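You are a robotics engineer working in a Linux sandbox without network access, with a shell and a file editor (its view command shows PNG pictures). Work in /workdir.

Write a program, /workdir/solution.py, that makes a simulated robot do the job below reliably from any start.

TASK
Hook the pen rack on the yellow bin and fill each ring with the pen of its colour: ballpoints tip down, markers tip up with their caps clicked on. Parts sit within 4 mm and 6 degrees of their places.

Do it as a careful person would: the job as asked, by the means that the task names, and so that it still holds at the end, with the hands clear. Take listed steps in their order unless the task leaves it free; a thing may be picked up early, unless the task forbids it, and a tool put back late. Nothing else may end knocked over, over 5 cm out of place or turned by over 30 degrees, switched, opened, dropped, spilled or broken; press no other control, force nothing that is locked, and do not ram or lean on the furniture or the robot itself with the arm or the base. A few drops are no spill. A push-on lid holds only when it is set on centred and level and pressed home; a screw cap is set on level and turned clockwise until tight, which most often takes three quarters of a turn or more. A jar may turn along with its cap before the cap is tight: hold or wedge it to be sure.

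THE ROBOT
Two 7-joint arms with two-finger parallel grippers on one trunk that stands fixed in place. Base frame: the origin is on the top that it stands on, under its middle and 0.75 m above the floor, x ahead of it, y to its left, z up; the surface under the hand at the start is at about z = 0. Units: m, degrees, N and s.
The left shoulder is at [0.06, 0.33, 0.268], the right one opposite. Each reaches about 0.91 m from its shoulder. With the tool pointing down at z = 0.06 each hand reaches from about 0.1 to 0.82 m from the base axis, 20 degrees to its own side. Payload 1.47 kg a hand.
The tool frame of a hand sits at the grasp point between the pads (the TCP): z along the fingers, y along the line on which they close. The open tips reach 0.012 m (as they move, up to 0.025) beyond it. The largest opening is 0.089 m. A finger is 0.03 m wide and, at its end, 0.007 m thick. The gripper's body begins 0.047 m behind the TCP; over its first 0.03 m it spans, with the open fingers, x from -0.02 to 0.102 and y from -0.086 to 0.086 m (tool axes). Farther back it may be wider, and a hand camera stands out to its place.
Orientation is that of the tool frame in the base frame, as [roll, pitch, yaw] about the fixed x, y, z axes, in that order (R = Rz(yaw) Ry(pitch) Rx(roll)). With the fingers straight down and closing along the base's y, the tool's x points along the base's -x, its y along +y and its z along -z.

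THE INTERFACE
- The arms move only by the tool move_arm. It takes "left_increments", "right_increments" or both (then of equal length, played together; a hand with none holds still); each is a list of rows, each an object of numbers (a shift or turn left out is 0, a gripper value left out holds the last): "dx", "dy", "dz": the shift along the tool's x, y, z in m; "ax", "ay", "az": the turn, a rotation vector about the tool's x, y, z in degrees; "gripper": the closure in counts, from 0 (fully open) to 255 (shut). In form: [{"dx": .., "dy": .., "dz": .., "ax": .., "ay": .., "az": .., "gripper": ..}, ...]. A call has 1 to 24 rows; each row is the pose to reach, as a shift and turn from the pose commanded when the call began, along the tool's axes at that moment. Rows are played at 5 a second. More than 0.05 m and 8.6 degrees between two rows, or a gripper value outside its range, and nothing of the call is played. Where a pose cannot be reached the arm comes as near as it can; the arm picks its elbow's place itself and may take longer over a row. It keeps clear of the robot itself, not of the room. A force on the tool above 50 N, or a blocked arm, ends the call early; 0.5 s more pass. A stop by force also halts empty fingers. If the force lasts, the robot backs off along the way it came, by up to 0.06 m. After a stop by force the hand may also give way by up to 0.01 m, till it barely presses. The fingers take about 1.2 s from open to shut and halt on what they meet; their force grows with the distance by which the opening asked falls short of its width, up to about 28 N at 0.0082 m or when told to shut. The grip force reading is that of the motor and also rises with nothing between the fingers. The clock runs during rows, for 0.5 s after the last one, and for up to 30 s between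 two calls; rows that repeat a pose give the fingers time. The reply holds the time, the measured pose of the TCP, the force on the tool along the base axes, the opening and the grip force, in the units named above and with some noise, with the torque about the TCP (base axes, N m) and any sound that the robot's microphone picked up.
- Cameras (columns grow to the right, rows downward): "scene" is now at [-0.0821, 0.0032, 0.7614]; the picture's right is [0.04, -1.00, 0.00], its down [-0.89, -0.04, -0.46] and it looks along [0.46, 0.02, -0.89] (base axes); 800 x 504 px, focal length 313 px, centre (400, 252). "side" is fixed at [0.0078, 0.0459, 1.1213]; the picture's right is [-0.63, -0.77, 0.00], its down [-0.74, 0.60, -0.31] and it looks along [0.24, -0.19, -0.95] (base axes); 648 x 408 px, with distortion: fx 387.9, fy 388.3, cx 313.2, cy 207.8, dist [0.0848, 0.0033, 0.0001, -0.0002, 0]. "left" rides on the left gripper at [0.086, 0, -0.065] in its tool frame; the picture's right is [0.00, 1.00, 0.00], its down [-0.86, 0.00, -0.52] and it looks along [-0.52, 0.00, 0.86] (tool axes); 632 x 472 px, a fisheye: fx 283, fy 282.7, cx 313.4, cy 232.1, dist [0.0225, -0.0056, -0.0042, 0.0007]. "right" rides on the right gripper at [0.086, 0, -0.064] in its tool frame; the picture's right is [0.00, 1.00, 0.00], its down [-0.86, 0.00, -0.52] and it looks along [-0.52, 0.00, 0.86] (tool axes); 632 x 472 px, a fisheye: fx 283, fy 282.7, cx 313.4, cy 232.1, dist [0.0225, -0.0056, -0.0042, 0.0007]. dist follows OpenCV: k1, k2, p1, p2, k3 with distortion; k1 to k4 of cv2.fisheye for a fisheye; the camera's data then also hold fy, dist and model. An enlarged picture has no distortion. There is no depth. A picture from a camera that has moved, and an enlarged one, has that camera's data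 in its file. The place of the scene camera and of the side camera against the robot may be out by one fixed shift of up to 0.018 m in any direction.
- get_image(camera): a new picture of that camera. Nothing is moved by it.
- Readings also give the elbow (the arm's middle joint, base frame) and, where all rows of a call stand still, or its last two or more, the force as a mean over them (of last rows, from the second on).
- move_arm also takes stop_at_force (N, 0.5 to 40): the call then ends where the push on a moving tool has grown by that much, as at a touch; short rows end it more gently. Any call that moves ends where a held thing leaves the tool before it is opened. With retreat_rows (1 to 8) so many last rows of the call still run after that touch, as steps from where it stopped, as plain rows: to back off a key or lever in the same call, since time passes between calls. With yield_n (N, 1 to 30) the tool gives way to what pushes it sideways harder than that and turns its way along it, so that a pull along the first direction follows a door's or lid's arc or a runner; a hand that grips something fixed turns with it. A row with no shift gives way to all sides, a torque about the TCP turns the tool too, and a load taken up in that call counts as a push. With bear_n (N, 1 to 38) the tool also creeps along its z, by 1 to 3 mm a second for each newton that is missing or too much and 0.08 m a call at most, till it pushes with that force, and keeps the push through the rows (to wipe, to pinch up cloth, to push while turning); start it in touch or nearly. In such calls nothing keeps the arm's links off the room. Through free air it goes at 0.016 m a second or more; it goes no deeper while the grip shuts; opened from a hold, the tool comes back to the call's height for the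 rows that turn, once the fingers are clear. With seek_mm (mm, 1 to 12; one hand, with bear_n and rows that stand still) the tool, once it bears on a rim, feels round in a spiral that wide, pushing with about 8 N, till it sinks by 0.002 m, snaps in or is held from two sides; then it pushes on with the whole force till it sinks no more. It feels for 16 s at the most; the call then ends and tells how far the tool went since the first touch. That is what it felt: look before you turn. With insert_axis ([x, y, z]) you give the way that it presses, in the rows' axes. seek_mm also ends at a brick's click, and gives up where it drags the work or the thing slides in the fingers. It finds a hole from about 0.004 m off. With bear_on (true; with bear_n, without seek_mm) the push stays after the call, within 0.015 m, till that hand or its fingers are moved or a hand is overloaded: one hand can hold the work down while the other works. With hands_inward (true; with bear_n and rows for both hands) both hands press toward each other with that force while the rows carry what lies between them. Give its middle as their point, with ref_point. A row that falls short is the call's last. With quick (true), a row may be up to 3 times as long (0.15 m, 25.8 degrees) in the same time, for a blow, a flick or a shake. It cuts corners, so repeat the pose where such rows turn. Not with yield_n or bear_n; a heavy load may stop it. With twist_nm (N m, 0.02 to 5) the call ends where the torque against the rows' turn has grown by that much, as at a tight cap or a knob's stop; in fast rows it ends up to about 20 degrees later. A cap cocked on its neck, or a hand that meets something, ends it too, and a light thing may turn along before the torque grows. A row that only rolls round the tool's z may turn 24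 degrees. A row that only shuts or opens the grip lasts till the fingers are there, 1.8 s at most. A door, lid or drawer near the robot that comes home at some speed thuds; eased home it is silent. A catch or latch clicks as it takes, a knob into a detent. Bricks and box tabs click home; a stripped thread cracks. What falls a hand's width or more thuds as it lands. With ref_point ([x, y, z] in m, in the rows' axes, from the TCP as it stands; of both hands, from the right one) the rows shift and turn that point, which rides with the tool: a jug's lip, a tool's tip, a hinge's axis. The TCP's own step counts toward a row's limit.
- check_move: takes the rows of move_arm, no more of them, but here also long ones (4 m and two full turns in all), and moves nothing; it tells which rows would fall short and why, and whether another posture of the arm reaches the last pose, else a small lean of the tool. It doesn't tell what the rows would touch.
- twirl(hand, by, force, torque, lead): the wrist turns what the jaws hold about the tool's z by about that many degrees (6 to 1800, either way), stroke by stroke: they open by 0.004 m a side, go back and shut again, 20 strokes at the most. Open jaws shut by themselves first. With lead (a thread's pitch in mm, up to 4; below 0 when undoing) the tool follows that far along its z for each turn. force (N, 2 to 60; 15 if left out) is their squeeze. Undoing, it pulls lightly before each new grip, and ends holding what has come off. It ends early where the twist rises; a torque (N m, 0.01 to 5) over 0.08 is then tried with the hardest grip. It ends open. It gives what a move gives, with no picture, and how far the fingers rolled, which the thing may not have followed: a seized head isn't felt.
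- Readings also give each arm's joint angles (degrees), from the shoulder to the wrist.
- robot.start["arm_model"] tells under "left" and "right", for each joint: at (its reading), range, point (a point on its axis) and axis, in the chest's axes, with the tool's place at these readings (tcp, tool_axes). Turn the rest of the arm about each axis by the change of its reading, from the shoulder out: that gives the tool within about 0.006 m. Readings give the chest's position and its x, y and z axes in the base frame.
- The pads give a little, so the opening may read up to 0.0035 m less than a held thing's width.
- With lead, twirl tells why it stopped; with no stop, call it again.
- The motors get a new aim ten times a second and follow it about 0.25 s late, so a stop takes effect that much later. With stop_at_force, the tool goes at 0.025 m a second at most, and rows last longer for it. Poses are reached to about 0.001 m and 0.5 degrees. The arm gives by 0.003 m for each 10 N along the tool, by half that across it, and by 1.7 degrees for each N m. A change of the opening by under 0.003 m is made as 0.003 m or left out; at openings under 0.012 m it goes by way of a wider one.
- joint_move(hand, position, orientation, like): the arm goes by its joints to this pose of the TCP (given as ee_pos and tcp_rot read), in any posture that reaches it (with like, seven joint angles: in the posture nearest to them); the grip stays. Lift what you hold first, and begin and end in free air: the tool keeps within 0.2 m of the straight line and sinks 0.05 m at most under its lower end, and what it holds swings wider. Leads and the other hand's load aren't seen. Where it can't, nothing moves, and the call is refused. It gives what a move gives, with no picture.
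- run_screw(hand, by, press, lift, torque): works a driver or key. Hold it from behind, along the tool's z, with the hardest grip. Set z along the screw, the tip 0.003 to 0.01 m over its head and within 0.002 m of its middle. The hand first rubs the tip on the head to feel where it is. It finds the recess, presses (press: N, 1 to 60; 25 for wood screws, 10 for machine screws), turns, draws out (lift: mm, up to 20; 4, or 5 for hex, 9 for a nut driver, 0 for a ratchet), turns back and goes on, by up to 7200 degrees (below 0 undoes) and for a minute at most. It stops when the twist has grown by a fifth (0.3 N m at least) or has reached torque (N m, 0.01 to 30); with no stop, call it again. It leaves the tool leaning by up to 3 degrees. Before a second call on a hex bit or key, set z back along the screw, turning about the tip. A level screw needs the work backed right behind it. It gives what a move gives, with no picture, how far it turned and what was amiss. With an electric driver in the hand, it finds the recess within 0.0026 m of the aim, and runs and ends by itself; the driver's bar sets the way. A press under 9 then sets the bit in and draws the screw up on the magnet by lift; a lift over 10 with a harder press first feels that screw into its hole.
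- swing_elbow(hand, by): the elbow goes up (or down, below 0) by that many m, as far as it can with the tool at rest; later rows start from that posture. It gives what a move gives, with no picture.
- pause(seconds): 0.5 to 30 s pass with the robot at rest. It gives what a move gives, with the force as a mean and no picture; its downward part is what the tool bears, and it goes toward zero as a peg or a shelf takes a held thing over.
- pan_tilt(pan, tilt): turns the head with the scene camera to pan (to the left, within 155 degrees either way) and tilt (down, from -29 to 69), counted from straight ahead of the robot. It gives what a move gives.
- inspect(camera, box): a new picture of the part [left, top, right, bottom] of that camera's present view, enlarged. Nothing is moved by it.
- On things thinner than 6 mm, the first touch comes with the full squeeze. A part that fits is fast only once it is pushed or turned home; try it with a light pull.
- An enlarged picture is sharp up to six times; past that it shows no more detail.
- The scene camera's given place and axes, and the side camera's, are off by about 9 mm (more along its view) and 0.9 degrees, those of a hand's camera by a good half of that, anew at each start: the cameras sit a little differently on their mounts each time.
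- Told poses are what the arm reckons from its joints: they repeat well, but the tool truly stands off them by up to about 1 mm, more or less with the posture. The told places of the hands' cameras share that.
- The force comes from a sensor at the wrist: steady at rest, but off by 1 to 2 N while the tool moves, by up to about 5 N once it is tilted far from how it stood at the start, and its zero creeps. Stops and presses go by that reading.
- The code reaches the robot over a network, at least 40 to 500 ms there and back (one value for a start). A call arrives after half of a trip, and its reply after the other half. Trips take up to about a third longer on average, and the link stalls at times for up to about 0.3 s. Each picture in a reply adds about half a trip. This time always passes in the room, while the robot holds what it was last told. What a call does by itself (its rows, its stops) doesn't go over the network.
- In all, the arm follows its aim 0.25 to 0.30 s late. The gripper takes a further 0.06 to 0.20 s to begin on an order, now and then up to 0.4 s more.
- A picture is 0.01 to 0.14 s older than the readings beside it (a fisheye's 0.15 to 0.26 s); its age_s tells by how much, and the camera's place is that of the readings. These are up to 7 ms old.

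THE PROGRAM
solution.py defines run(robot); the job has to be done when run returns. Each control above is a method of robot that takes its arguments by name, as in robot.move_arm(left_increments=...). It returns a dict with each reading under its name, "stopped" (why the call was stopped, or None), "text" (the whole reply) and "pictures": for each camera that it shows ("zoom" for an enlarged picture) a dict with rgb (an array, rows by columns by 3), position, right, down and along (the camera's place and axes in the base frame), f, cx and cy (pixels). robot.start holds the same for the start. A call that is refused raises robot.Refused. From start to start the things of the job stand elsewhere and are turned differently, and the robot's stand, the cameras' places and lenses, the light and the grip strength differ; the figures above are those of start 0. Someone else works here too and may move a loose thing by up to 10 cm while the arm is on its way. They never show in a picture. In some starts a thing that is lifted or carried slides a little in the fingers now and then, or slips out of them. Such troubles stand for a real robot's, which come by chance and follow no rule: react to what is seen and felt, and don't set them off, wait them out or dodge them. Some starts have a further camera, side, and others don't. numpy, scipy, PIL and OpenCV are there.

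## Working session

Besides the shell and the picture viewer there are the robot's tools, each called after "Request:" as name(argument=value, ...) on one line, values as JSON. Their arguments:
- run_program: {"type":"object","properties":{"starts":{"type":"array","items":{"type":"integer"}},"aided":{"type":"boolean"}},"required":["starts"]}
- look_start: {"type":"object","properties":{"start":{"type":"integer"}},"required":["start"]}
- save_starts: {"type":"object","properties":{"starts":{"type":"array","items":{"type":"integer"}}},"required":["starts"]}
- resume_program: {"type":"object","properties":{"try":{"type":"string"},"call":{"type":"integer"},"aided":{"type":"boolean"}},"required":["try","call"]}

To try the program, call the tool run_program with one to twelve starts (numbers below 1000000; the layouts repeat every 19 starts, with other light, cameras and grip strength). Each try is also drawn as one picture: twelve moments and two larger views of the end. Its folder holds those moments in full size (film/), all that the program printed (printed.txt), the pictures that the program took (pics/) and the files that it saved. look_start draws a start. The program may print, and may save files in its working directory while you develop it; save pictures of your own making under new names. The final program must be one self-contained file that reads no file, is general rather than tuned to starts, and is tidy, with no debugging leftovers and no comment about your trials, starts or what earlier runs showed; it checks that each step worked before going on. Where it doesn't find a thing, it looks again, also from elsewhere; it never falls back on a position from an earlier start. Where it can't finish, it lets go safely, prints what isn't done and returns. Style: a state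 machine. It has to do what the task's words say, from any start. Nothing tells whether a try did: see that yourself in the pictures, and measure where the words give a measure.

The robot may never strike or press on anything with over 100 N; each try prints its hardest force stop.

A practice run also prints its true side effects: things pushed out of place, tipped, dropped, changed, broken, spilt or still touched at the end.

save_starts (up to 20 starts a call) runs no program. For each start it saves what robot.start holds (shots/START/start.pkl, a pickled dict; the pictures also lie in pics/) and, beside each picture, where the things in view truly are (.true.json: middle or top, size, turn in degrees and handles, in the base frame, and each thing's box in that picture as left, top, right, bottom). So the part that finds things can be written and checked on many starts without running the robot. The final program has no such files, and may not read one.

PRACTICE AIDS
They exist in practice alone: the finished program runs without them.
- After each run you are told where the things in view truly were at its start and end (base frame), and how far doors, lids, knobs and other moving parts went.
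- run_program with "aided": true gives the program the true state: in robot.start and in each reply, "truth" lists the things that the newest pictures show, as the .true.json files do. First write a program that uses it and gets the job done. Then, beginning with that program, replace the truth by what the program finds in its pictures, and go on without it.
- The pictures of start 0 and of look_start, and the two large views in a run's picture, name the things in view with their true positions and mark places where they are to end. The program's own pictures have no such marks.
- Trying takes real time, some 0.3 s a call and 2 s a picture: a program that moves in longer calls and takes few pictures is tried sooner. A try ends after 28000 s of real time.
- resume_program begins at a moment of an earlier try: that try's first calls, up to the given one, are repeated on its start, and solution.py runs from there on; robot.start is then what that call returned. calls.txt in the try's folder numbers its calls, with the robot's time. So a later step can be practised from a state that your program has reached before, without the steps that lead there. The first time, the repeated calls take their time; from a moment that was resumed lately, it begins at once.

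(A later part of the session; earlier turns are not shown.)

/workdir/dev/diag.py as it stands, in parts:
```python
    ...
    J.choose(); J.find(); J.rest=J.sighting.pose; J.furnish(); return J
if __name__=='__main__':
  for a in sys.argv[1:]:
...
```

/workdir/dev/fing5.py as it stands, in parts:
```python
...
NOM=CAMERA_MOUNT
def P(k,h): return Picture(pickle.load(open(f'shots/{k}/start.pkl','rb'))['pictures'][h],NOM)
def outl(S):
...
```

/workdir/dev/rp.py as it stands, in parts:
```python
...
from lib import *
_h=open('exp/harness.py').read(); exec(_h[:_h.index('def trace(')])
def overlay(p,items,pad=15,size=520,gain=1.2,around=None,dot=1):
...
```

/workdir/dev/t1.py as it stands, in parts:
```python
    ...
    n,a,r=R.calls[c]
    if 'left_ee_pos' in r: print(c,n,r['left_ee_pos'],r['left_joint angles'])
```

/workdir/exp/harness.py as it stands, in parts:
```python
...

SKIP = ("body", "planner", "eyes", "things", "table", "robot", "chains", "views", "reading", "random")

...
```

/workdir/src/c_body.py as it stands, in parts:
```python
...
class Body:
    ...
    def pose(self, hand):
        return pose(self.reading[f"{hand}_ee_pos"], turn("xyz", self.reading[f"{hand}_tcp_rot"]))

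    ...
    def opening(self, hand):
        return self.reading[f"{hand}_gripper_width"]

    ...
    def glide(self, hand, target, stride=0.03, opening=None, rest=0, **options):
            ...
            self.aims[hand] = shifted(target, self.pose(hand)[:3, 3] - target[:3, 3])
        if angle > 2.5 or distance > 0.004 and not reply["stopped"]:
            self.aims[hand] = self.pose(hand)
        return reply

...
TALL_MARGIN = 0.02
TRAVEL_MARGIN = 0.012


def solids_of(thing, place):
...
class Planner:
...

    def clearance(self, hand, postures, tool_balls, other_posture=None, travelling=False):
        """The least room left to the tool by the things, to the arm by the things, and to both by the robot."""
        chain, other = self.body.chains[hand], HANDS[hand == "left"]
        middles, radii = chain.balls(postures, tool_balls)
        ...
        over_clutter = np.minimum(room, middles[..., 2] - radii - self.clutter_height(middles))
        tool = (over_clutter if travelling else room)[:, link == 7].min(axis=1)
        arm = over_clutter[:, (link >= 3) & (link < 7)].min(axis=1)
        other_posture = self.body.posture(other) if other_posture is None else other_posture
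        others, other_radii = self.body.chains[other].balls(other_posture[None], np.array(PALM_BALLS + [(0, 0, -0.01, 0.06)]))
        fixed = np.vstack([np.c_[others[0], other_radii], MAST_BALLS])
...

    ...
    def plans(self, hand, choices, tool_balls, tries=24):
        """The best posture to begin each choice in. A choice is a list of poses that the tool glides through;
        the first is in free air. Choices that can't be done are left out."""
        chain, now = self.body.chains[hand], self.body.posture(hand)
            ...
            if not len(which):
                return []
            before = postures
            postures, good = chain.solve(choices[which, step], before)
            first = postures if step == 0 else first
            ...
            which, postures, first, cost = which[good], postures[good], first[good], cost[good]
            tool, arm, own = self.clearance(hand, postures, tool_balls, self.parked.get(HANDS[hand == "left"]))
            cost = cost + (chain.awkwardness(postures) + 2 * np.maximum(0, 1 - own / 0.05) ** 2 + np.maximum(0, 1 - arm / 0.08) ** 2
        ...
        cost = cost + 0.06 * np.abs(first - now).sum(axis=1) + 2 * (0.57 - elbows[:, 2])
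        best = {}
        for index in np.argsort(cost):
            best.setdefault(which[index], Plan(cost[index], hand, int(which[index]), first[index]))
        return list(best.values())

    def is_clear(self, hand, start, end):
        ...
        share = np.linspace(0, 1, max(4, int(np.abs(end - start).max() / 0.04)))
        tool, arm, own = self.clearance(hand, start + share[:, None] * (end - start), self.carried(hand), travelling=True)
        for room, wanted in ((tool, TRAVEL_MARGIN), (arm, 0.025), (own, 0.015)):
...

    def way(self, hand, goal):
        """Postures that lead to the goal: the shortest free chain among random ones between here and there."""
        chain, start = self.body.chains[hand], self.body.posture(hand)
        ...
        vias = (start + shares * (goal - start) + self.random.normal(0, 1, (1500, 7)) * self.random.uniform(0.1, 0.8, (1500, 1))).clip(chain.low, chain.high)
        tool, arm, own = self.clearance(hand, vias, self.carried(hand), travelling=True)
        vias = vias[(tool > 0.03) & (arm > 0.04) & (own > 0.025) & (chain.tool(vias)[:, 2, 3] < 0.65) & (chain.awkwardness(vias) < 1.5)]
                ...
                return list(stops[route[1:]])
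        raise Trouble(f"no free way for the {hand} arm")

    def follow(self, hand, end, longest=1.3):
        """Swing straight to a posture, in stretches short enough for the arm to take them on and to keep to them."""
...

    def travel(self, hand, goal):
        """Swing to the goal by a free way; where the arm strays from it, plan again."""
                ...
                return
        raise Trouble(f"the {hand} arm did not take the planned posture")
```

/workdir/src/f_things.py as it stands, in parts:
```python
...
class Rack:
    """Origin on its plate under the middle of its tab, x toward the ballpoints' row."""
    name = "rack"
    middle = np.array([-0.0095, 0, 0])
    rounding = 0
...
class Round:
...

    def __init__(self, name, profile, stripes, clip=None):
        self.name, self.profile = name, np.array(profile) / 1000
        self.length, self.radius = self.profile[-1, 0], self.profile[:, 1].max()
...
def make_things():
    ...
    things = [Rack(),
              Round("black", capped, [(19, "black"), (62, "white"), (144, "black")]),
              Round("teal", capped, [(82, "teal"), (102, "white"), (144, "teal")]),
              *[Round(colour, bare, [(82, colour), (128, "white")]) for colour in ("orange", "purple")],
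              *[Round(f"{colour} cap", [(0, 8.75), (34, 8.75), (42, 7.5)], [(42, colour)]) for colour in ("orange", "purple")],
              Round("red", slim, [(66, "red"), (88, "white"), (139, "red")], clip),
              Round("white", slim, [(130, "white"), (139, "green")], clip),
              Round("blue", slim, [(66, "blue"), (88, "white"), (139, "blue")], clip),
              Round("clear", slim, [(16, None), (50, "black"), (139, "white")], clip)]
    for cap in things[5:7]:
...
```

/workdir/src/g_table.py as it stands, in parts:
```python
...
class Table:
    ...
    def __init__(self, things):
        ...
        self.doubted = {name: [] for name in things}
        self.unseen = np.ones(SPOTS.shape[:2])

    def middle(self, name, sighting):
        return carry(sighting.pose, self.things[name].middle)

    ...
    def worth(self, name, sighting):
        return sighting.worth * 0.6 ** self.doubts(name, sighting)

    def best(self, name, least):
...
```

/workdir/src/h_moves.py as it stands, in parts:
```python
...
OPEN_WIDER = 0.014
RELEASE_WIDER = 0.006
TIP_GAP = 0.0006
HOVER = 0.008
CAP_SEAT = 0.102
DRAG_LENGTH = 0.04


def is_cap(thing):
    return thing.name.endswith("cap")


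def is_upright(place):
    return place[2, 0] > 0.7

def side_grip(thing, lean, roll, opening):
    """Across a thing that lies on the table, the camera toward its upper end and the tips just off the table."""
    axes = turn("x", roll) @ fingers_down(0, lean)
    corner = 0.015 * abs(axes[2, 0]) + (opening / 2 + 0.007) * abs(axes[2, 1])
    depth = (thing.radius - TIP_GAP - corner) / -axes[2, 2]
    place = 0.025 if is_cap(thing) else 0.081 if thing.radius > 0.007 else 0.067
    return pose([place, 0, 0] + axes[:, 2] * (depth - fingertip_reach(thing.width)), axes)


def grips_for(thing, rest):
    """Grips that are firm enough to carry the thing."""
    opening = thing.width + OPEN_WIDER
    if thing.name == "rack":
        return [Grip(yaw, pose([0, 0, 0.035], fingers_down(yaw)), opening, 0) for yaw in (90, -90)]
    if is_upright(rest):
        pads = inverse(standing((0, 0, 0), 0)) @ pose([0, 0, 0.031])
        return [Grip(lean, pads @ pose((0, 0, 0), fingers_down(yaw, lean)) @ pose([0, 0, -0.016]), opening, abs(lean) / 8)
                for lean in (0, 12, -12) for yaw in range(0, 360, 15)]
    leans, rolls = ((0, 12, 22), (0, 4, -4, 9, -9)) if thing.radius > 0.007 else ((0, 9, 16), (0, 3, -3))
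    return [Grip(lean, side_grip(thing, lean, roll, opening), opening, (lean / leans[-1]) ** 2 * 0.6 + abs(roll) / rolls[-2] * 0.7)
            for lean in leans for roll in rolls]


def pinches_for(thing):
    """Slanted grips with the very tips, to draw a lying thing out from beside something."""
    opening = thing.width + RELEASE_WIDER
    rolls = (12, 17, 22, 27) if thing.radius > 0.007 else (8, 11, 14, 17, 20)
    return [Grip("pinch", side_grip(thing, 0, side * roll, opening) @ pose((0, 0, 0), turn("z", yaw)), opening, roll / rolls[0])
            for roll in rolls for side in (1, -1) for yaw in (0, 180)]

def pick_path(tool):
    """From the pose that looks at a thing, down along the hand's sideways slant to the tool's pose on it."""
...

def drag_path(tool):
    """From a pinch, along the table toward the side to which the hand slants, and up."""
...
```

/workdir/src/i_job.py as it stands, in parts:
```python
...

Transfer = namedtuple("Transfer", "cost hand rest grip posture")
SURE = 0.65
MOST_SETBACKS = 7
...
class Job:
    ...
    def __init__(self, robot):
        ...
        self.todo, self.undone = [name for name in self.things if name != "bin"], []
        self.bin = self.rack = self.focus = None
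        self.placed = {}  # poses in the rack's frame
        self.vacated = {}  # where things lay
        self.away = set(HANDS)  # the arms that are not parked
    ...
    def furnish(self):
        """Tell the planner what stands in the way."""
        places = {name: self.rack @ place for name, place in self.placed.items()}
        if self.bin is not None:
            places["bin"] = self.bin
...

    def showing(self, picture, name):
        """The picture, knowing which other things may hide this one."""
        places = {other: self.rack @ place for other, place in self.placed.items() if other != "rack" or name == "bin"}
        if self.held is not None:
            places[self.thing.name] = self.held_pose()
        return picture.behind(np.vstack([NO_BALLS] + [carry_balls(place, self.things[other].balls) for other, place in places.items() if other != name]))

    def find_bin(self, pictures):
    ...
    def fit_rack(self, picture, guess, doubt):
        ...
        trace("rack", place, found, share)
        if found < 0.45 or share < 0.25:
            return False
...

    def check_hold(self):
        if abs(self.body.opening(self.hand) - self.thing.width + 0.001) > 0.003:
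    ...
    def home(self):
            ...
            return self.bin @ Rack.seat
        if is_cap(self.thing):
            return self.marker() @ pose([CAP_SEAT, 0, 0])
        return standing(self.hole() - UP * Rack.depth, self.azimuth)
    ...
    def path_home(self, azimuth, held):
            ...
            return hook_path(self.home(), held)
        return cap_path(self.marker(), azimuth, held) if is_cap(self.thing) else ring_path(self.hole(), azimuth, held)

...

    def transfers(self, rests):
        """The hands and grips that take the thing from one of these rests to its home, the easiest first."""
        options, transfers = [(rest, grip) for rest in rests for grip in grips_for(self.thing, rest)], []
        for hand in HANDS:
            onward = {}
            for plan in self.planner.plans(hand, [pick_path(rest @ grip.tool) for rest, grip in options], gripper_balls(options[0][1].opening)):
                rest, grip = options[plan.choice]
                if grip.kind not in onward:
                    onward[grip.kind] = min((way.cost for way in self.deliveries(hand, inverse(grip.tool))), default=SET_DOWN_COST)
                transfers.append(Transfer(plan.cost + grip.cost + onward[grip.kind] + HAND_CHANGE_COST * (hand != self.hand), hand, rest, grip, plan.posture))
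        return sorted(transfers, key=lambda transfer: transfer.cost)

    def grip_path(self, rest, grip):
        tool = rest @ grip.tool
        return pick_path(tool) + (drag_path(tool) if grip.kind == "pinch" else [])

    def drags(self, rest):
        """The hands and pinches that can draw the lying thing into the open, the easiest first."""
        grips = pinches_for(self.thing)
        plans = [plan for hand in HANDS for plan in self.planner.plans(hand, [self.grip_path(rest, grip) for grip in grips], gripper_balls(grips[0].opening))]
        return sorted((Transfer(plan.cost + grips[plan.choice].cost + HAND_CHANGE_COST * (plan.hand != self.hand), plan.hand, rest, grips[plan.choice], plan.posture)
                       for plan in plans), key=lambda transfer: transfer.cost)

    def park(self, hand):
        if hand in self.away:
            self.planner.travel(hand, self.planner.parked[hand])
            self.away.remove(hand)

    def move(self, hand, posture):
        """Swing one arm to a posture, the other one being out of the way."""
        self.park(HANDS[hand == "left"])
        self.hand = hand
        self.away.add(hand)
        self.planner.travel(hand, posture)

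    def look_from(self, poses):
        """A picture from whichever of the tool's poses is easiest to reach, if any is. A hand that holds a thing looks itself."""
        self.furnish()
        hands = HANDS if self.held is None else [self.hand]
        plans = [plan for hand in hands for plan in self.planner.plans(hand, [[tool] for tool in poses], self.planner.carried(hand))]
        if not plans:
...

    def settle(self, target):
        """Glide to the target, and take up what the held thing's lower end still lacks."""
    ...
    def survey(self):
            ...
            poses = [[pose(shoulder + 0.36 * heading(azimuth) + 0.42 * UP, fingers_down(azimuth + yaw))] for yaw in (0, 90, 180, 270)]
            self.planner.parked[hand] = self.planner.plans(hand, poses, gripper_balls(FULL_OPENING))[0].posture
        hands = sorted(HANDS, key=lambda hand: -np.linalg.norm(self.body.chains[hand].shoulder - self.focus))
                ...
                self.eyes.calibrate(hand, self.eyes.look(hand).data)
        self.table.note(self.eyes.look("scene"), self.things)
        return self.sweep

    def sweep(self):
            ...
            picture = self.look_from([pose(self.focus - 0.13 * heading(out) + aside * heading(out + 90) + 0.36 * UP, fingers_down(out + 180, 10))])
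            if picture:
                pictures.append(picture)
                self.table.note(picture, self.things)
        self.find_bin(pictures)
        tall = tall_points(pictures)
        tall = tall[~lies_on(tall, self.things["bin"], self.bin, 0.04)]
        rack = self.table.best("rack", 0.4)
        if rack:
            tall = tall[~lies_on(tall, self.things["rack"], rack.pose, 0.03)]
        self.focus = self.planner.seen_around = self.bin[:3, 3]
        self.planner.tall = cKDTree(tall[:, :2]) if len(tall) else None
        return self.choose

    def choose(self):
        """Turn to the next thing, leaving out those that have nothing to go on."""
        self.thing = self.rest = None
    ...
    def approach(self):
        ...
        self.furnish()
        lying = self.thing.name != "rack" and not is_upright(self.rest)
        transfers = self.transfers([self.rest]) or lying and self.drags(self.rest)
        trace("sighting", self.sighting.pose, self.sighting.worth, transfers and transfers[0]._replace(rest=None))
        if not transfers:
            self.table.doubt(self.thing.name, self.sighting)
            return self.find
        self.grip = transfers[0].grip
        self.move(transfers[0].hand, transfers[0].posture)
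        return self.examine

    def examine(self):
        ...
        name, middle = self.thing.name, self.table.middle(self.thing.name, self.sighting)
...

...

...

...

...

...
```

View /workdir/dev/m.png

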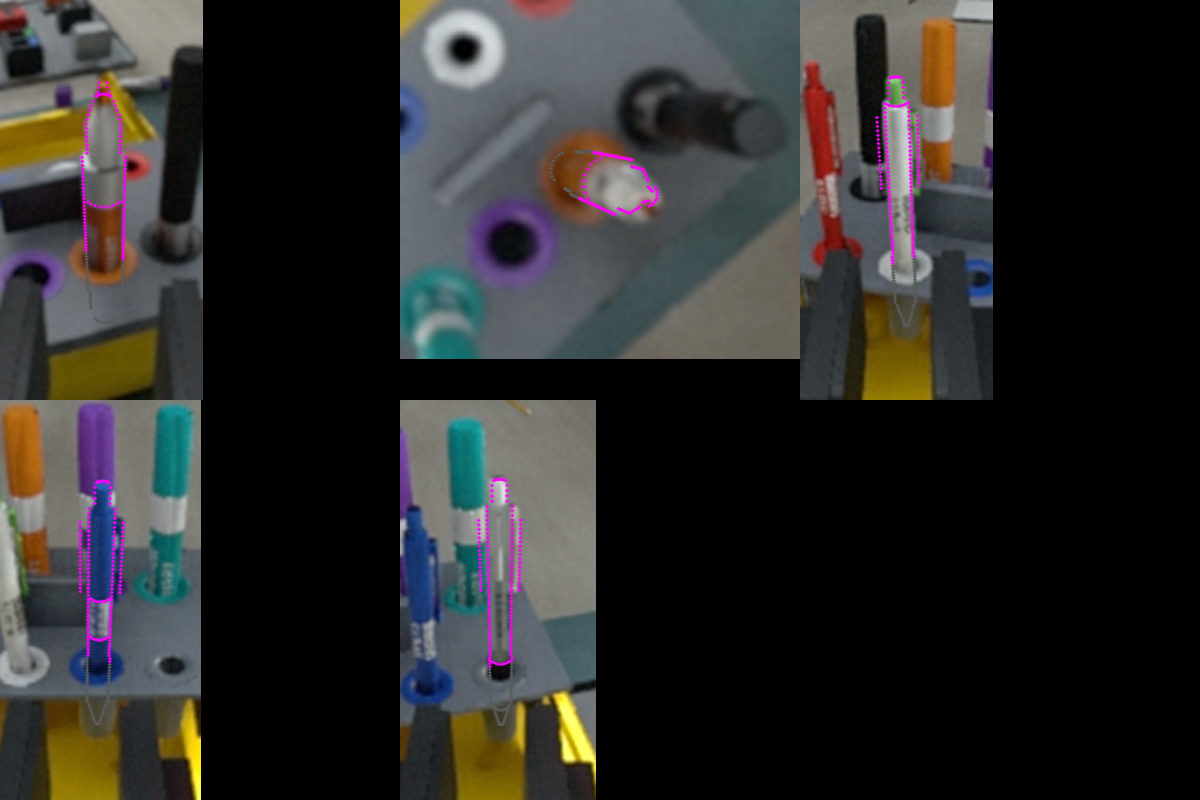

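```bash
cd /workdir; python3 - <<'E'
def sub(f,*pairs):
    s=open(f).read()
    for a,b in pairs:
        assert s.count(a)==1,(f,s.count(a),a)
        s=s.replace(a,b)
    open(f,'w').write(s)
def between(f,a,b,new):
    s=open(f).read(); i=s.index(a); j=s.index(b,i); open(f,'w').write(s[:i]+new+s[j:])
open('dev/ed.py','w').write('''def sub(f,*pairs):
    s=open(f).read()
    for a,b in pairs:
        assert s.count(a)==1,(f,s.count(a),a)
        s=s.replace(a,b)
    open(f,'w').write(s)
def between(f,a,b,new):
    s=open(f).read(); assert s.count(a)==1,(a,s.count(a)); i=s.index(a); j=s.index(b,i+1); open(f,'w').write(s[:i]+new+s[j:])
''')
sub('src/c_body.py',
('''        if angle > 2.5 or distance > 0.004 and not reply["stopped"]:
            self.aims[hand] = self.pose(hand)
''','''        elif "stop_at_force" not in options and (angle > 2.5 or distance > 0.004):
            self.aims[hand] = self.pose(hand)
'''),
('''        """The best posture to begin each choice in. A choice is a list of poses that the tool glides through;
        the first is in free air. Choices that can't be done are left out."""''',
'''        """Postures to begin the choices in, the easiest first. A choice is a list of poses that the tool glides
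        through; the first is in free air. Choices that can't be done are left out."""'''),
('''        best = {}
        for index in np.argsort(cost):
            best.setdefault(which[index], Plan(cost[index], hand, int(which[index]), first[index]))
        return list(best.values())
''','''        best = {}
        for index in np.argsort(cost):
            best.setdefault((which[index], *(first[index, [0, 4]] > 0)), Plan(cost[index], hand, int(which[index]), first[index]))
        return list(best.values())
'''),
('''        """Postures that lead to the goal: the shortest free chain among random ones between here and there."""''',
 '''        """Postures that lead to the goal, if any do: the shortest free chain among random ones between here and there."""'''),
('''        raise Trouble(f"no free way for the {hand} arm")

    def follow''','''        return []

    def follow'''))
between('src/c_body.py','    def travel(','        raise Trouble(f"the {hand} arm did not take','''    def travel(self, plans):
        """Swing an arm to the easiest of its plans to which there is a free way. Gives that plan."""
        hand = plans[0].hand
        for _ in range(4):
            start = self.body.posture(hand)
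            for plan in sorted(plans[:8], key=lambda plan: plan.cost + DETOUR_COST * (not self.is_clear(hand, start, plan.posture))):
                ends = self.way(hand, plan.posture)
                if ends:
                    break
            for end in ends:
                self.follow(hand, end)
                if np.abs(self.body.posture(hand) - end).max() > 0.35:
                    break
            if np.all(np.less(gap(self.body.pose(hand), self.body.chains[hand].tool(plan.posture[None])[0]), (0.01, 3))):
                return plan
''')
sub('src/c_body.py',('the {hand} arm did not take the planned posture','the {hand} arm found no way'),('TRAVEL_MARGIN = 0.012\n','TRAVEL_MARGIN = 0.012\nDETOUR_COST = 0.3\n'),
 ('''        other_posture = self.body.posture(other) if other_posture is None else other_posture
''','''        other_posture = self.parked[other][0].posture if planning and other in self.parked else self.body.posture(other)
'''),
 ('def clearance(self, hand, postures, tool_balls, other_posture=None, travelling=False):','def clearance(self, hand, postures, tool_balls, planning=False):'),
 ('''        """The least room left to the tool by the things, to the arm by the things, and to both by the robot."""''',
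  '''        """The least room left to the tool by the things, to the arm by the things, and to both by the robot.
        In planning, the other arm counts as parked and the tool may go down among the clutter."""'''),
 ('tool = (over_clutter if travelling else room)','tool = (room if planning else over_clutter)'),
 ('tool_balls, self.parked.get(HANDS[hand == "left"]))','tool_balls, planning=True)'),
 ('(end - start), self.carried(hand), travelling=True)','(end - start), self.carried(hand))'),
 ('vias, self.carried(hand), travelling=True)','vias, self.carried(hand))'))

between('src/h_moves.py','def grips_for(','def pick_path','''def grips_for(thing, rest):
    """Sets of grips, the better ones first: those that may take the thing home, those that can only carry it to a
    better place, and slanted pinches with the very tips that can only draw it out from beside something."""
    opening = thing.width + OPEN_WIDER
    if thing.name == "rack":
        return [[Grip(yaw, pose([0, 0, 0.035], fingers_down(yaw)), opening, 0) for yaw in (90, -90)]]
    if is_upright(rest):
        pads = inverse(standing((0, 0, 0), 0)) @ pose([0, 0, 0.031])
        return [[Grip(lean, pads @ pose((0, 0, 0), fingers_down(yaw, lean)) @ pose([0, 0, -0.016]), opening, abs(lean) / 8)
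                 for lean in leans for yaw in range(0, 360, 15)] for leans in ((0, 12, -12), (24, -24, 36))]
    leans, rolls, slants = ((0, 12, 22), (0, 4, -4, 9, -9), (12, 17, 22, 27)) if thing.radius > 0.007 else ((0, 9, 16), (0, 3, -3), range(8, 24, 3))
    firm = [[Grip((yaw, lean), side_grip(thing, yaw, lean, roll, opening), opening, (lean / leans[-1]) ** 2 * 0.6 + abs(roll) / rolls[-2] * 0.7)
             for yaw, lean in ways for roll in rolls] for ways in (itertools.product((0,), leans), [(0, -leans[1]), *itertools.product((180,), leans)])]
    opening = thing.width + PINCH_WIDER
    return firm + [[Grip("pinch", side_grip(thing, yaw, 0, side * slant, opening), opening, slant / slants[0])
                    for slant in slants for side in (1, -1) for yaw in (0, 180)]]


''')
sub('src/h_moves.py',('def side_grip(thing, lean, roll, opening):','def side_grip(thing, yaw, lean, roll, opening):'),
('the camera toward its upper end and the tips just off the table.','the tips just off the table. With no yaw, the camera is toward its upper end.'),
('fingers_down(0, lean)\n','fingers_down(yaw, lean)\n'),('RELEASE_WIDER = 0.006\n','RELEASE_WIDER = 0.006\nPINCH_WIDER = 0.005\n'),
('''def drag_path(tool):''','''def grip_path(rest, grip):
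    tool = rest @ grip.tool
    return pick_path(tool) + (drag_path(tool) if grip.kind == "pinch" else [])


def drag_path(tool):'''))

J='src/i_job.py'
between(J,'    def transfers(','    def settle(','''    def transfers(self, rests):
        """Plans to take the thing from one of these rests toward its home, the easiest first; each one's choice is a rest and a grip."""
        transfers = []
        for grips in grips_for(self.thing, rests[0]):
            options = list(itertools.product(rests, grips))
            for hand in HANDS:
                onward = {"pinch": SET_DOWN_COST}
                for plan in self.planner.plans(hand, [grip_path(*option) for option in options], gripper_balls(grips[0].opening)):
                    rest, grip = options[plan.choice]
                    if grip.kind not in onward:
                        onward[grip.kind] = min((way.cost for way in self.deliveries(hand, inverse(grip.tool))), default=SET_DOWN_COST)
                    transfers.append(plan._replace(cost=plan.cost + grip.cost + onward[grip.kind] + HAND_CHANGE_COST * (hand != self.hand), choice=(rest, grip)))
            if transfers:
                break
        return sorted(transfers, key=lambda plan: plan.cost)

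    def park(self, hand):
        if hand in self.away:
            self.planner.travel(self.planner.parked[hand])
            self.away.remove(hand)

    def move(self, plans):
        """Swing the first plan's arm to one of its plans, the other arm being out of the way. Gives that plan's choice."""
        hand = plans[0].hand
        self.park(HANDS[hand == "left"])
        self.hand = hand
        self.away.add(hand)
        return self.planner.travel([plan for plan in plans if plan.hand == hand]).choice

    def look_from(self, poses):
        """A picture from whichever of the tool's poses is easiest to reach, if any is. A hand that holds a thing looks itself."""
        self.furnish()
        hands = HANDS if self.held is None else [self.hand]
        plans = [plan for hand in hands for plan in self.planner.plans(hand, [[tool] for tool in poses], self.planner.carried(hand))]
        if not plans:
            return None
        self.move(sorted(plans, key=lambda plan: plan.cost + 2 * HAND_CHANGE_COST * (plan.hand != self.hand)))
        return self.eyes.look(self.hand)

''')
sub(J,('Transfer = namedtuple("Transfer", "cost hand rest grip posture")\n',''),
('self.planner.plans(hand, poses, gripper_balls(FULL_OPENING))[0].posture','self.planner.plans(hand, poses, gripper_balls(FULL_OPENING))[:1]'),
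('''        lying = self.thing.name != "rack" and not is_upright(self.rest)
        transfers = self.transfers([self.rest]) or lying and self.drags(self.rest)
        trace("sighting", self.sighting.pose, self.sighting.worth, transfers and transfers[0]._replace(rest=None))
        if not transfers:
            self.table.doubt(self.thing.name, self.sighting)
            return self.find
        self.grip = transfers[0].grip
        self.move(transfers[0].hand, transfers[0].posture)
        return self.examine
''','''        transfers = self.transfers([self.rest])
        trace("sighting", self.sighting.pose, self.sighting.worth, transfers and (transfers[0].cost, transfers[0].hand, transfers[0].choice[1].kind))
        if self.may_wait() and (not transfers or transfers[0].choice[1].kind == "pinch"):
            return self.put_off
        if not transfers:
            self.table.doubt(self.thing.name, self.sighting)
            return self.find
        _, self.grip = self.move(transfers)
        return self.examine

    def put_off(self):
        """Take the others of its sort first: one of them may lie in the way."""
        self.waited.add(self.thing.name)
        self.todo.insert(len(self.fellows()), self.todo.pop(0))
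        return self.choose
'''),
('''    def check_hold(self):''','''    def fellows(self):
        """The other things of the present one's sort that are still to do."""
        return [name for name in self.todo if name != self.thing.name and self.things[name].sort == self.thing.sort]

    def may_wait(self):
        return self.thing.name not in self.waited and bool(self.fellows())

    def check_hold(self):'''),
('''        self.vacated = {}''','''        self.waited = set()  # things that have been put off
        self.vacated = {}'''),
('''        grips = pinches_for(self.thing) if self.grip.kind == "pinch" else [grip for grip in grips_for(self.thing, self.rest) if grip.kind == self.grip.kind]
        paths = [[self.body.aims[self.hand]] + self.grip_path(self.rest, grip) for grip in grips]
''','''        grips = [grip for grips in grips_for(self.thing, self.rest) for grip in grips if grip.kind == self.grip.kind]
        paths = [[self.body.aims[self.hand]] + grip_path(self.rest, grip) for grip in grips]
'''),
('''        self.azimuth = plans[0].choice
        self.move(self.hand, plans[0].posture)
''','''        self.azimuth = self.move(plans)
'''),
('''        onward = self.transfers([rests[plan.choice] for plan in plans])
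        plan = min(plans, key=lambda plan: plan.cost + next((way.cost for way in onward if way.rest is rests[plan.choice]), 2 * SET_DOWN_COST))
        trace("set down", rests[plan.choice], plan.cost, onward[:1])
        self.move(hand, plan.posture)
        view, above, _, tool = pick_path(rests[plan.choice] @ self.grip.tool)
''','''        onward = self.transfers([rests[choice] for choice in {plan.choice for plan in plans}])
        plans = [plan._replace(cost=plan.cost + next((way.cost for way in onward if way.choice[0] is rests[plan.choice]), 2 * SET_DOWN_COST)) for plan in plans]
        rest = rests[self.move(sorted(plans, key=lambda plan: plan.cost))]
        trace("set down", rest, min(plan.cost for plan in plans))
        view, above, _, tool = pick_path(rest @ self.grip.tool)
'''),
('gripper_balls(self.grip.opening))[:10]','gripper_balls(self.grip.opening))[:24]'),
('self.table.confirm(self.thing, rests[plan.choice])','self.table.confirm(self.thing, rest)'),
('''        places = {other: self.rack @ place for other, place in self.placed.items() if other != "rack" or name == "bin"}
''','''        places = {other: self.rack @ place for other, place in self.placed.items()}
'''),
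('''        return picture.behind(np.vstack([NO_BALLS] + [carry_balls(place, self.things[other].balls) for other, place in places.items() if other != name]))
''','''        return picture.behind(np.vstack([self.tall] + [carry_balls(place, self.things[other].balls) for other, place in places.items() if other != name]))
'''),
('        self.bin = self.rack = self.focus = None\n','        self.bin = self.rack = self.focus = None\n        self.tall = NO_BALLS  # what stands high on the table, apart from the job\'s things\n'),
('''                pictures.append(picture)
                self.table.note(picture, self.things)
''','''                pictures.append(picture)
'''),
('''        tall = tall[~lies_on(tall, self.things["bin"], self.bin, 0.04)]
        rack = self.table.best("rack", 0.4)
        if rack:
            tall = tall[~lies_on(tall, self.things["rack"], rack.pose, 0.03)]
        self.focus = self.planner.seen_around = self.bin[:3, 3]
        self.planner.tall = cKDTree(tall[:, :2]) if len(tall) else None
        return self.choose
''','''        tall = tall[~lies_on(tall, self.things["bin"], self.bin, 0.04)]
        for sighting in PaintMap(pictures[0]).search(self.things["rack"])[:1]:
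            tall = tall[~lies_on(tall, self.things["rack"], sighting.pose, 0.03)]
        self.focus = self.planner.seen_around = self.bin[:3, 3]
        self.planner.tall = cKDTree(tall[:, :2]) if len(tall) else None
        self.tall = np.c_[tall, np.full(len(tall), TALL_MARGIN)]
        for picture in [self.overview, *pictures]:
            self.table.note(picture.behind(self.tall), self.todo)
        return self.choose
'''))
E
grep -n "tall\|overview" src/i_job.py
```

```text
23:        self.tall = NO_BALLS  # what stands high on the table, apart from the job's things
61:        return picture.behind(np.vstack([self.tall] + [carry_balls(place, self.things[other].balls) for other, place in places.items() if other != name]))
225:        """Pass a camera along the near side of the bin, to find the bin and whatever stands tall behind it."""
236:        tall = tall_points(pictures)
237:        tall = tall[~lies_on(tall, self.things["bin"], self.bin, 0.04)]
239:            tall = tall[~lies_on(tall, self.things["rack"], sighting.pose, 0.03)]
241:        self.planner.tall = cKDTree(tall[:, :2]) if len(tall) else None
242:        self.tall = np.c_[tall, np.full(len(tall), TALL_MARGIN)]
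243:        for picture in [self.overview, *pictures]:
244:            self.table.note(picture.behind(self.tall), self.todo)
```

```bash
cd /workdir; python3 - <<'E'
import sys; sys.path.insert(0,'dev')
from ed import *
J='src/i_job.py'
sub(J,('''        for sighting in PaintMap(pictures[0]).search(self.things["rack"])[:1]:
            tall = tall[~lies_on(tall, self.things["rack"], sighting.pose, 0.03)]
        self.focus = self.planner.seen_around = self.bin[:3, 3]
''','''        rack = self.table.best("rack", 0.4)
        if rack:
            tall = tall[~lies_on(tall, self.things["rack"], rack.pose, 0.03)]
        self.focus = self.planner.seen_around = self.table.centre = self.bin[:3, 3]
'''),
('''                pictures.append(picture)
''','''                pictures.append(picture)
                self.table.note(picture, ["rack"])
'''),
('self.table.note(picture.behind(self.tall), self.todo)','self.table.note(picture.behind(self.tall), self.todo[1:])'),
('''        self.table.note(self.eyes.look("scene"), self.things)
''','''        self.overview = self.eyes.look("scene")
        self.table.note(self.overview, ["bin", "rack"])
'''),
('self.bin = self.rack = self.focus = None','self.bin = self.rack = self.focus = self.overview = None'),
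('''        if picture:
            self.table.note(picture, self.todo)
        return self.find
''','''        if picture:
            self.table.note(self.showing(picture), self.todo)
        return self.find
'''),
('def showing(self, picture, name):','def showing(self, picture, name=None):'),
('self.showing(self.eyes.look(self.hand), None), self.todo)','self.showing(self.eyes.look(self.hand)), self.todo)'),
('carry(near[0].pose, self.thing.surround)), None), near[0].pose)','carry(near[0].pose, self.thing.surround))), near[0].pose)'),
('''        for look in (lambda: self.showing(self.eyes.look(self.hand), None), lambda: self.look_from(above)):
            picture = look()
            if picture is None:
                continue
''','''        for look in (lambda: self.eyes.look(self.hand), lambda: self.look_from(above)):
            picture = look()
            if picture is None:
                continue
            picture = self.showing(picture, "rack")
'''),
('''        self.held = None
        for stop, stride in''','''        self.held = None
        self.placed[self.thing.name] = inverse(self.rack) @ (self.rack if self.thing.name == "rack" else self.home())
        for stop, stride in'''),
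('''        self.table.vacate(self.thing, self.rest)
        return self.drag''','''        self.table.vacate(self.thing, self.rest)
        self.placed.pop(self.thing.name, None)
        return self.drag'''),
('if is_cap(self.thing):\n            return self.marker() @','if self.thing.sort == "cap":\n            return self.marker() @'),
('if is_cap(self.thing) else ring_path','if self.thing.sort == "cap" else ring_path'),
('self.press if is_cap(self.thing) else','self.press if self.thing.sort == "cap" else'),
('or not is_cap(self.things[name])','or self.things[name].sort != "cap"'),
('''        places = {name: self.rack @ place for name, place in self.placed.items()}
        if self.bin is not None:''','''        places = {name: self.rack @ place for name, place in self.placed.items()}
        if self.bin is not None:'''))
between(J,'    def check(self):','    def recover(','''    def check(self):
        """See that the thing sits where it belongs."""
        name = self.thing.name
        if name == "rack":
            picture = self.eyes.look(self.hand)
            place, found = fit([picture], self.thing.outline, self.rack, (0.005, 0.005, 0.005, 1, 1, 3), 0.01)
            self.rack = level_pose(*place[:2, 3], Rack.seat[2, 3], bearing(place[:3, 0]))
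            self.fit_bin(self.showing(picture, "bin"))
        else:
            picture = self.eyes.look(self.hand, np.vstack([carry(self.home(), self.thing.surround), carry(self.rack, Rack.surround)]))
            if not self.fit_rack(picture, self.rack, 0.008):
                return self.relocate
            place, found = fit([self.showing(picture, name)], self.thing.outline, self.home(), (0.002, 0.001, 0.001, 0, 2, 2), 0.006, pose([0.035, 0, 0]))
        trace("check", inverse(self.home()) @ place, found)
        if found < (0.3 if self.thing.sort == "ballpoint" else 0.5) or gap(self.home(), place)[0] > 0.008:
            raise Trouble("it is not to be seen in its place")
        self.todo.pop(0)
        return self.choose

''')
sub(J,('''        if found < 0.45 or share < 0.25:''','''        if found < 0.35 or share < 0.25 or found + share < 0.85:'''),
('''        if body.pose(hand)[2, 3] < 0.3:
''','''        if body.pose(hand)[2, 3] < 0.28:
'''))
sub('src/h_moves.py',('''def is_cap(thing):
    return thing.name.endswith("cap")


''',''),
('place = 0.025 if is_cap(thing) else 0.081 if thing.radius > 0.007 else 0.067\n    return pose([place, 0, 0]','return pose([GRIP_PLACES[thing.sort], 0, 0]'),
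('DRAG_LENGTH = 0.04\n','DRAG_LENGTH = 0.04\nGRIP_PLACES = {"marker": 0.081, "cap": 0.025, "ballpoint": 0.067}\n'),
('''    leans, rolls, slants = ((0, 12, 22), (0, 4, -4, 9, -9), (12, 17, 22, 27)) if thing.radius > 0.007 else ((0, 9, 16), (0, 3, -3), range(8, 24, 3))
''','''    slim = thing.sort == "ballpoint"
    leans, rolls, slants = ((0, 9, 16), (0, 3, -3), range(8, 24, 3)) if slim else ((0, 12, 22), (0, 4, -4, 9, -9), range(12, 28, 5))
'''))
sub('src/f_things.py',('''    name = "rack"
''','''    name = sort = "rack"
'''),
('def __init__(self, name, profile, stripes, clip=None):\n        self.name, self.profile = name,','def __init__(self, sort, name, profile, stripes, clip=None):\n        self.sort, self.name, self.profile = sort, name,'),
('Round("black"','Round("marker", "black"'),('Round("teal"','Round("marker", "teal"'),('Round(colour, bare','Round("marker", colour, bare'),('Round(f"{colour} cap"','Round("cap", f"{colour} cap"'),
('Round("red"','Round("ballpoint", "red"'),('Round("white"','Round("ballpoint", "white"'),('Round("blue"','Round("ballpoint", "blue"'),('Round("clear"','Round("ballpoint", "clear"'))
sub('src/g_table.py',('''        self.unseen = np.ones(SPOTS.shape[:2])

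''','''        self.unseen = np.ones(SPOTS.shape[:2])
        self.centre = None

'''),
('''        return sighting.worth * 0.6 ** self.doubts(name, sighting)
''','''        """Less for each doubt, and less far from the middle of the work."""
        afar = 0 if self.centre is None else ramp(np.linalg.norm(sighting.pose[:3, 3] - self.centre), 0.45, 0.9)
        return sighting.worth * 0.6 ** self.doubts(name, sighting) * (1 - 0.6 * afar)
'''))
sub('exp/harness.py',('SKIP = ("body",','SKIP = ("overview", "body",'))
E
cat > dev/feas.py <<'E'
import sys; sys.path.insert(0,'dev')
from rp import *
def truepose(TH,n,k):
    x,y,a=TRUTH[k%19][n]; return level_pose(x,y,0,a)@TH[n].patterns[0].rest
def setup(k):
    s=pickle.load(open(f'shots/{k}/start.pkl','rb')); J=Job(Fake(s)); b=J.body; TH=J.things
    def swing(hand,posture):
        T=b.chains[hand].tool(posture[None])[0]; b.reading=dict(b.reading); b.reading[hand+'_joint angles']=np.degrees(posture); b.reading[hand+'_ee_pos']=T[:3,3]; b.reading[hand+'_tcp_rot']=Rotation.from_matrix(T[:3,:3]).as_euler('xyz',degrees=True); b.aims[hand]=T; J.swings+=1
    b.swing=swing; J.swings=0
    J.eyes.look=lambda *a,**k:None; J.eyes.calibrate=lambda *a:True; J.table.note=lambda *a:None
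    J.survey()
    J.bin=truepose(TH,'bin',k); J.planner.seen_around=J.bin[:3,3]
    J.planner.tall=cKDTree(carry(J.bin@level_pose(0.13,0.3,0,-10),[(x,y,0) for x in np.arange(-0.19,0.2,0.02) for y in(-0.07,-0.03,0.0)])[:,:2])
    for n in J.todo: J.table.sightings[n]=[Sighting(1,1,0.001,truepose(TH,n,k))]
    return J
def jump(J,T):
    b=J.body; q,ok=b.chains[J.hand].solve(T,b.posture(J.hand)[None]); b.swing(J.hand,q[0]); J.swings-=1
if __name__=='__main__':
  for k in map(int,sys.argv[1:]):
    J=setup(k); b=J.body; out=[]; t=time.time(); J.rack=J.bin@Rack.seat
    b.go=lambda h,T,**k: jump(J,T); b.glide=b.go; b.rise=lambda *a,**k:None; b.set_opening=lambda *a:None; J.check_hold=lambda:None
    st=J.choose
    while st.__name__ not in('finish','report'):
        n=st.__name__; tag=J.thing and J.thing.name[:3]+'C'*(J.thing.sort=='cap')
        try:
            if n=='examine':
                J.held=inverse(J.grip.tool); b.reading[J.hand+'_gripper_width']=J.thing.width; J.table.vacate(J.thing,J.rest); jump(J,J.rest@J.grip.tool)
                out.append(f"{tag}:{J.hand[0]}{str(J.grip.kind).replace(' ','')}"+(f"{np.degrees(np.arccos(-J.grip.tool[2,2])):.0f}" if J.grip.kind=='pinch' else ''))
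                st=J.drag if J.grip.kind=='pinch' else J.lift
            elif n in('hook','insert','press'):
                if n!='hook': out[-1]+=f'@{wrap(J.azimuth-bearing(J.rack[:3,0])):.0f}'
                P=J.path_home(J.azimuth,J.held)
                for T in P+way_out(P[-1]): jump(J,T)
                J.held=None; J.placed[J.thing.name]=inverse(J.rack)@J.home(); J.todo.pop(0); st=J.choose
            elif n=='find' and (not J.table.best(J.thing.name,SURE) or J.setbacks>4): out.append(tag+':NONE'); st=J.give_up
            else:
                if n in('put_off','set_down'): out.append(tag+':'+n.upper())
                st=st()
        except Trouble as e: out.append(f'{tag}[{e}]'); J.held=None; st=J.give_up
    print(k,' '.join(out),J.swings,round(time.time()-t),flush=True)
E
(OMP_NUM_THREADS=1 OPENBLAS_NUM_THREADS=1 python3 dev/feas.py 0 8 4 9 2 3 5 6 10 12 > dev/f1.txt 2>&1 &  OMP_NUM_THREADS=1 OPENBLAS_NUM_THREADS=1 python3 dev/feas.py 11 7 17 13 14 15 16 18 1 > dev/f2.txt 2>&1; wait); cat dev/f1.txt dev/f2.txt
```

```text
0 rac:l-90 bla:l(0,0)@120 tea:l(0,22)@-180 ora:r(0,22)@15 pur:r(0,22)@15 oraC:r0@-45 purC:r0@-30 red:l(0,9)@-75 whi:r(0,9)@15 blu:r(0,9)@0 cle:lpinch17 cle:l(0,9) cle:SET_DOWN cle:r(0,16)@0 75 66
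/workdir/dev/feas.py:33: UserWarning: Gimbal lock detected. Setting third angle to zero since it is not possible to uniquely determine all angles.
  for T in P+way_out(P[-1]): jump(J,T)
8 rac:l90 bla:l(0,0)@165 tea:l(0,0)@-150 ora:r(180,22) ora:SET_DOWN ora:r(0,22)@15 pur:r(0,22)@0 oraC:l0@-60 purC:l0@-45 red:l(0,9)@15 whi:l(0,9)@0 blu:l(0,9)@0 cle:NONE 51 17
4 rac:l-90 bla:l(0,0)@150 tea:l(0,12)@-180 ora:l(0,0)@150 pur:l(0,12)@-180 oraC:r0@0 purC:NONE red:r(0,9)@15 whi:r(0,9)@15 blu:l(0,0) blu:SET_DOWN blu:r(0,9)@0 cle:r(0,0)@-15 58 25
9 rac:l90 bla:l(0,12)@165 tea:l(180,0)@-165 ora:l(0,12)@165 pur:l(0,12)@-180 oraC:l0@-120 purC:l0@-75 red:r(0,0)@15 whi:r(0,9)@0 blu:l(0,9) blu:SET_DOWN blu:r(0,9)@0 cle:rpinch11 cle:r(0,16)@0 61 28
2 rac:l90 bla:l(0,12)@150 tea:l(0,12)@-180 ora:l(0,0)@150 pur:NONE oraC:r0@-15 red:r(0,0)@15 whi:r(0,16)@0 blu:NONE cle:rpinch8 cle:r(0,9)@0 40 17
3 rac:r90 bla:r(0,12)@15 tea:l(0,22)@-165 ora:l(0,12)@165 pur:l(0,12)@-180 oraC:r0@0 purC:r0@-45 red:r(0,9)@15 whi:r(0,9)@15 blu:r(0,9)@15 cle:lpinch8 cle:l(0,16) cle:SET_DOWN cle:l(0,0) cle:SET_DOWN cle:l(0,9) cle:SET_DOWN cle:l(0,0) cle:SET_DOWN cle:NONE 60 36
5 rac:l90 bla:l(0,12)@0 tea:l(0,0)@-150 ora:l(0,12)@165 pur:l(0,12)@-180 oraC:l0@0 purC:l0@-60 red:l(0,9)@15 whi:l(0,16)@-30 blu:l(0,9)@0 cle:NONE 48 19
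6 rac:l-90 bla:l(0,0)@135 tea:l(0,12)@-165 ora:l(0,0)@165 pur:l(0,12)@-180 oraC:r0@-15 purC:r0@-60 red:r(0,0)@15 whi:r(0,9)@15 blu:l(0,0) blu:SET_DOWN blu:r(0,9)@0 cle:lpinch8 cle:l(0,9) cle:SET_DOWN cle:r(0,9)@-15 70 30
10 rac:l-90 bla:l(0,0)@135 tea:r(0,12)@0 ora:r(0,12) ora:SET_DOWN ora:r(0,22)@15 pur:r(0,22)@15 oraC:r0@-45 purC:r0@-180 red:r(0,0)@15 whi:r(0,9)@0 blu:r(0,9)@0 cle:lpinch17 cle:l(0,0) cle:SET_DOWN cle:r(0,16)@0 69 37
12 rac:r90 bla:l(0,0)@150 tea:l(0,12)@-165 ora:r(0,0)@-180 pur:r(0,22)@0 oraC:r0@-60 purC:r0@-90 red:r(0,0)@15 whi:r(0,16)@0 blu:r(0,9)@0 cle:rpinch11 cle:r(0,9)@-15 62 20
/workdir/dev/feas.py:33: UserWarning: Gimbal lock detected. Setting third angle to zero since it is not possible to uniquely determine all angles.
  for T in P+way_out(P[-1]): jump(J,T)
11 rac:l-90 bla:l(0,0)@150 tea:l(0,22)@-150 ora:PUT_OFF pur:l(0,12)@165 ora:l(0,12)@-180 oraC:r0@-60 purC:r0@-105 red:r(0,0)@15 whi:r(0,9)@15 blu:r(0,9)@0 cle:rpinch20 cle:r(0,9)@-15 53 20
7 rac:r-90 bla:l(0,12)@150 tea:r(0,12)@0 ora:r(0,22)@15 pur:r(0,22)@0 oraC:r0@-45 purC:r0@-45 red:r(0,0)@15 whi:r(0,16)@0 blu:l(0,0) blu:SET_DOWN blu:r(0,9)@0 cle:rpinch17 cle:r(0,9)@-15 61 28
17 rac:r-90 bla:r(0,12)@-180 tea:PUT_OFF ora:r(0,0)@150 pur:r(0,0)@165 tea:r(180,22) tea:SET_DOWN tea:r(0,0)@165 oraC:r0@-180 purC:r0@-180 red:r(0,9)@-75 whi:r(0,16)@-30 blu:r(0,9) blu:SET_DOWN blu:r(0,16)@-30 cle:rpinch11 cle:r(0,9)@-30 47 24
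13 rac:l-90 bla:l(0,0)@150 tea:l(0,22)@-180 ora:l(0,12)@150 pur:l(0,12)@-180 oraC:r0@-15 purC:r0@-30 red:l(0,9)@-75 whi:r(0,9)@0 blu:l(0,0) blu:SET_DOWN blu:r(0,9)@0 cle:lpinch11 cle:l(0,9) cle:SET_DOWN cle:r(0,9)@0 75 36
<string>:471: UserWarning: Gimbal lock detected. Setting third angle to zero since it is not possible to uniquely determine all angles.
14 rac:r90 bla:l(0,0)@150 tea:l(0,0)@165 ora:l(0,12)@150 pur:r(0,22)@0 oraC:r0@-45 purC:r0@-75 red:r(0,9)@15 whi:r(0,0)@15 blu:r(0,16)@0 cle:lpinch8 cle:l(0,9) cle:SET_DOWN cle:l(0,16) cle:SET_DOWN cle:l(0,16) cle:SET_DOWN cle:l(0,16) cle:SET_DOWN cle:NONE 67 32
15 rac:r90 bla:l(0,0)@150 tea:l(0,22)@-180 ora:r(0,22)@0 pur:r(0,12)@-180 oraC:r0@-15 purC:r0@-75 red:r(0,9)@15 whi:r(0,0)@0 blu:r(0,9)@0 cle:lpinch14 cle:l(0,9) cle:SET_DOWN cle:r(0,9)@-15 66 26
16 rac:r90 bla:l(0,0)@150 tea:l(0,22)@-180 ora:r(0,22)@30 pur:r(0,22)@0 oraC:r0@-60 purC:r0@-180 red:r(0,0)@15 whi:r(0,16)@0 blu:r(0,9)@0 cle:r(0,16)@-15 54 20
18 rac:r-90 bla:l(0,0)@150 tea:l(0,22)@-180 ora:l(0,0)@165 pur:l(0,12)@-180 oraC:l0@-90 purC:r0@-15 red:r(0,0)@15 whi:r(0,16)@0 blu:r(0,16)@0 cle:rpinch14 cle:r(0,9)@-15 55 20
1 rac:l-90 bla:l(0,12)@150 tea:l(0,12)@-180 ora:l(0,12)@165 pur:r(0,22)@0 oraC:r0@-60 purC:r0@135 red:r(0,0)@15 whi:r(0,9)@0 blu:l(0,0) blu:SET_DOWN blu:r(0,9)@0 cle:rpinch11 cle:r(0,9)@0 62 29
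```

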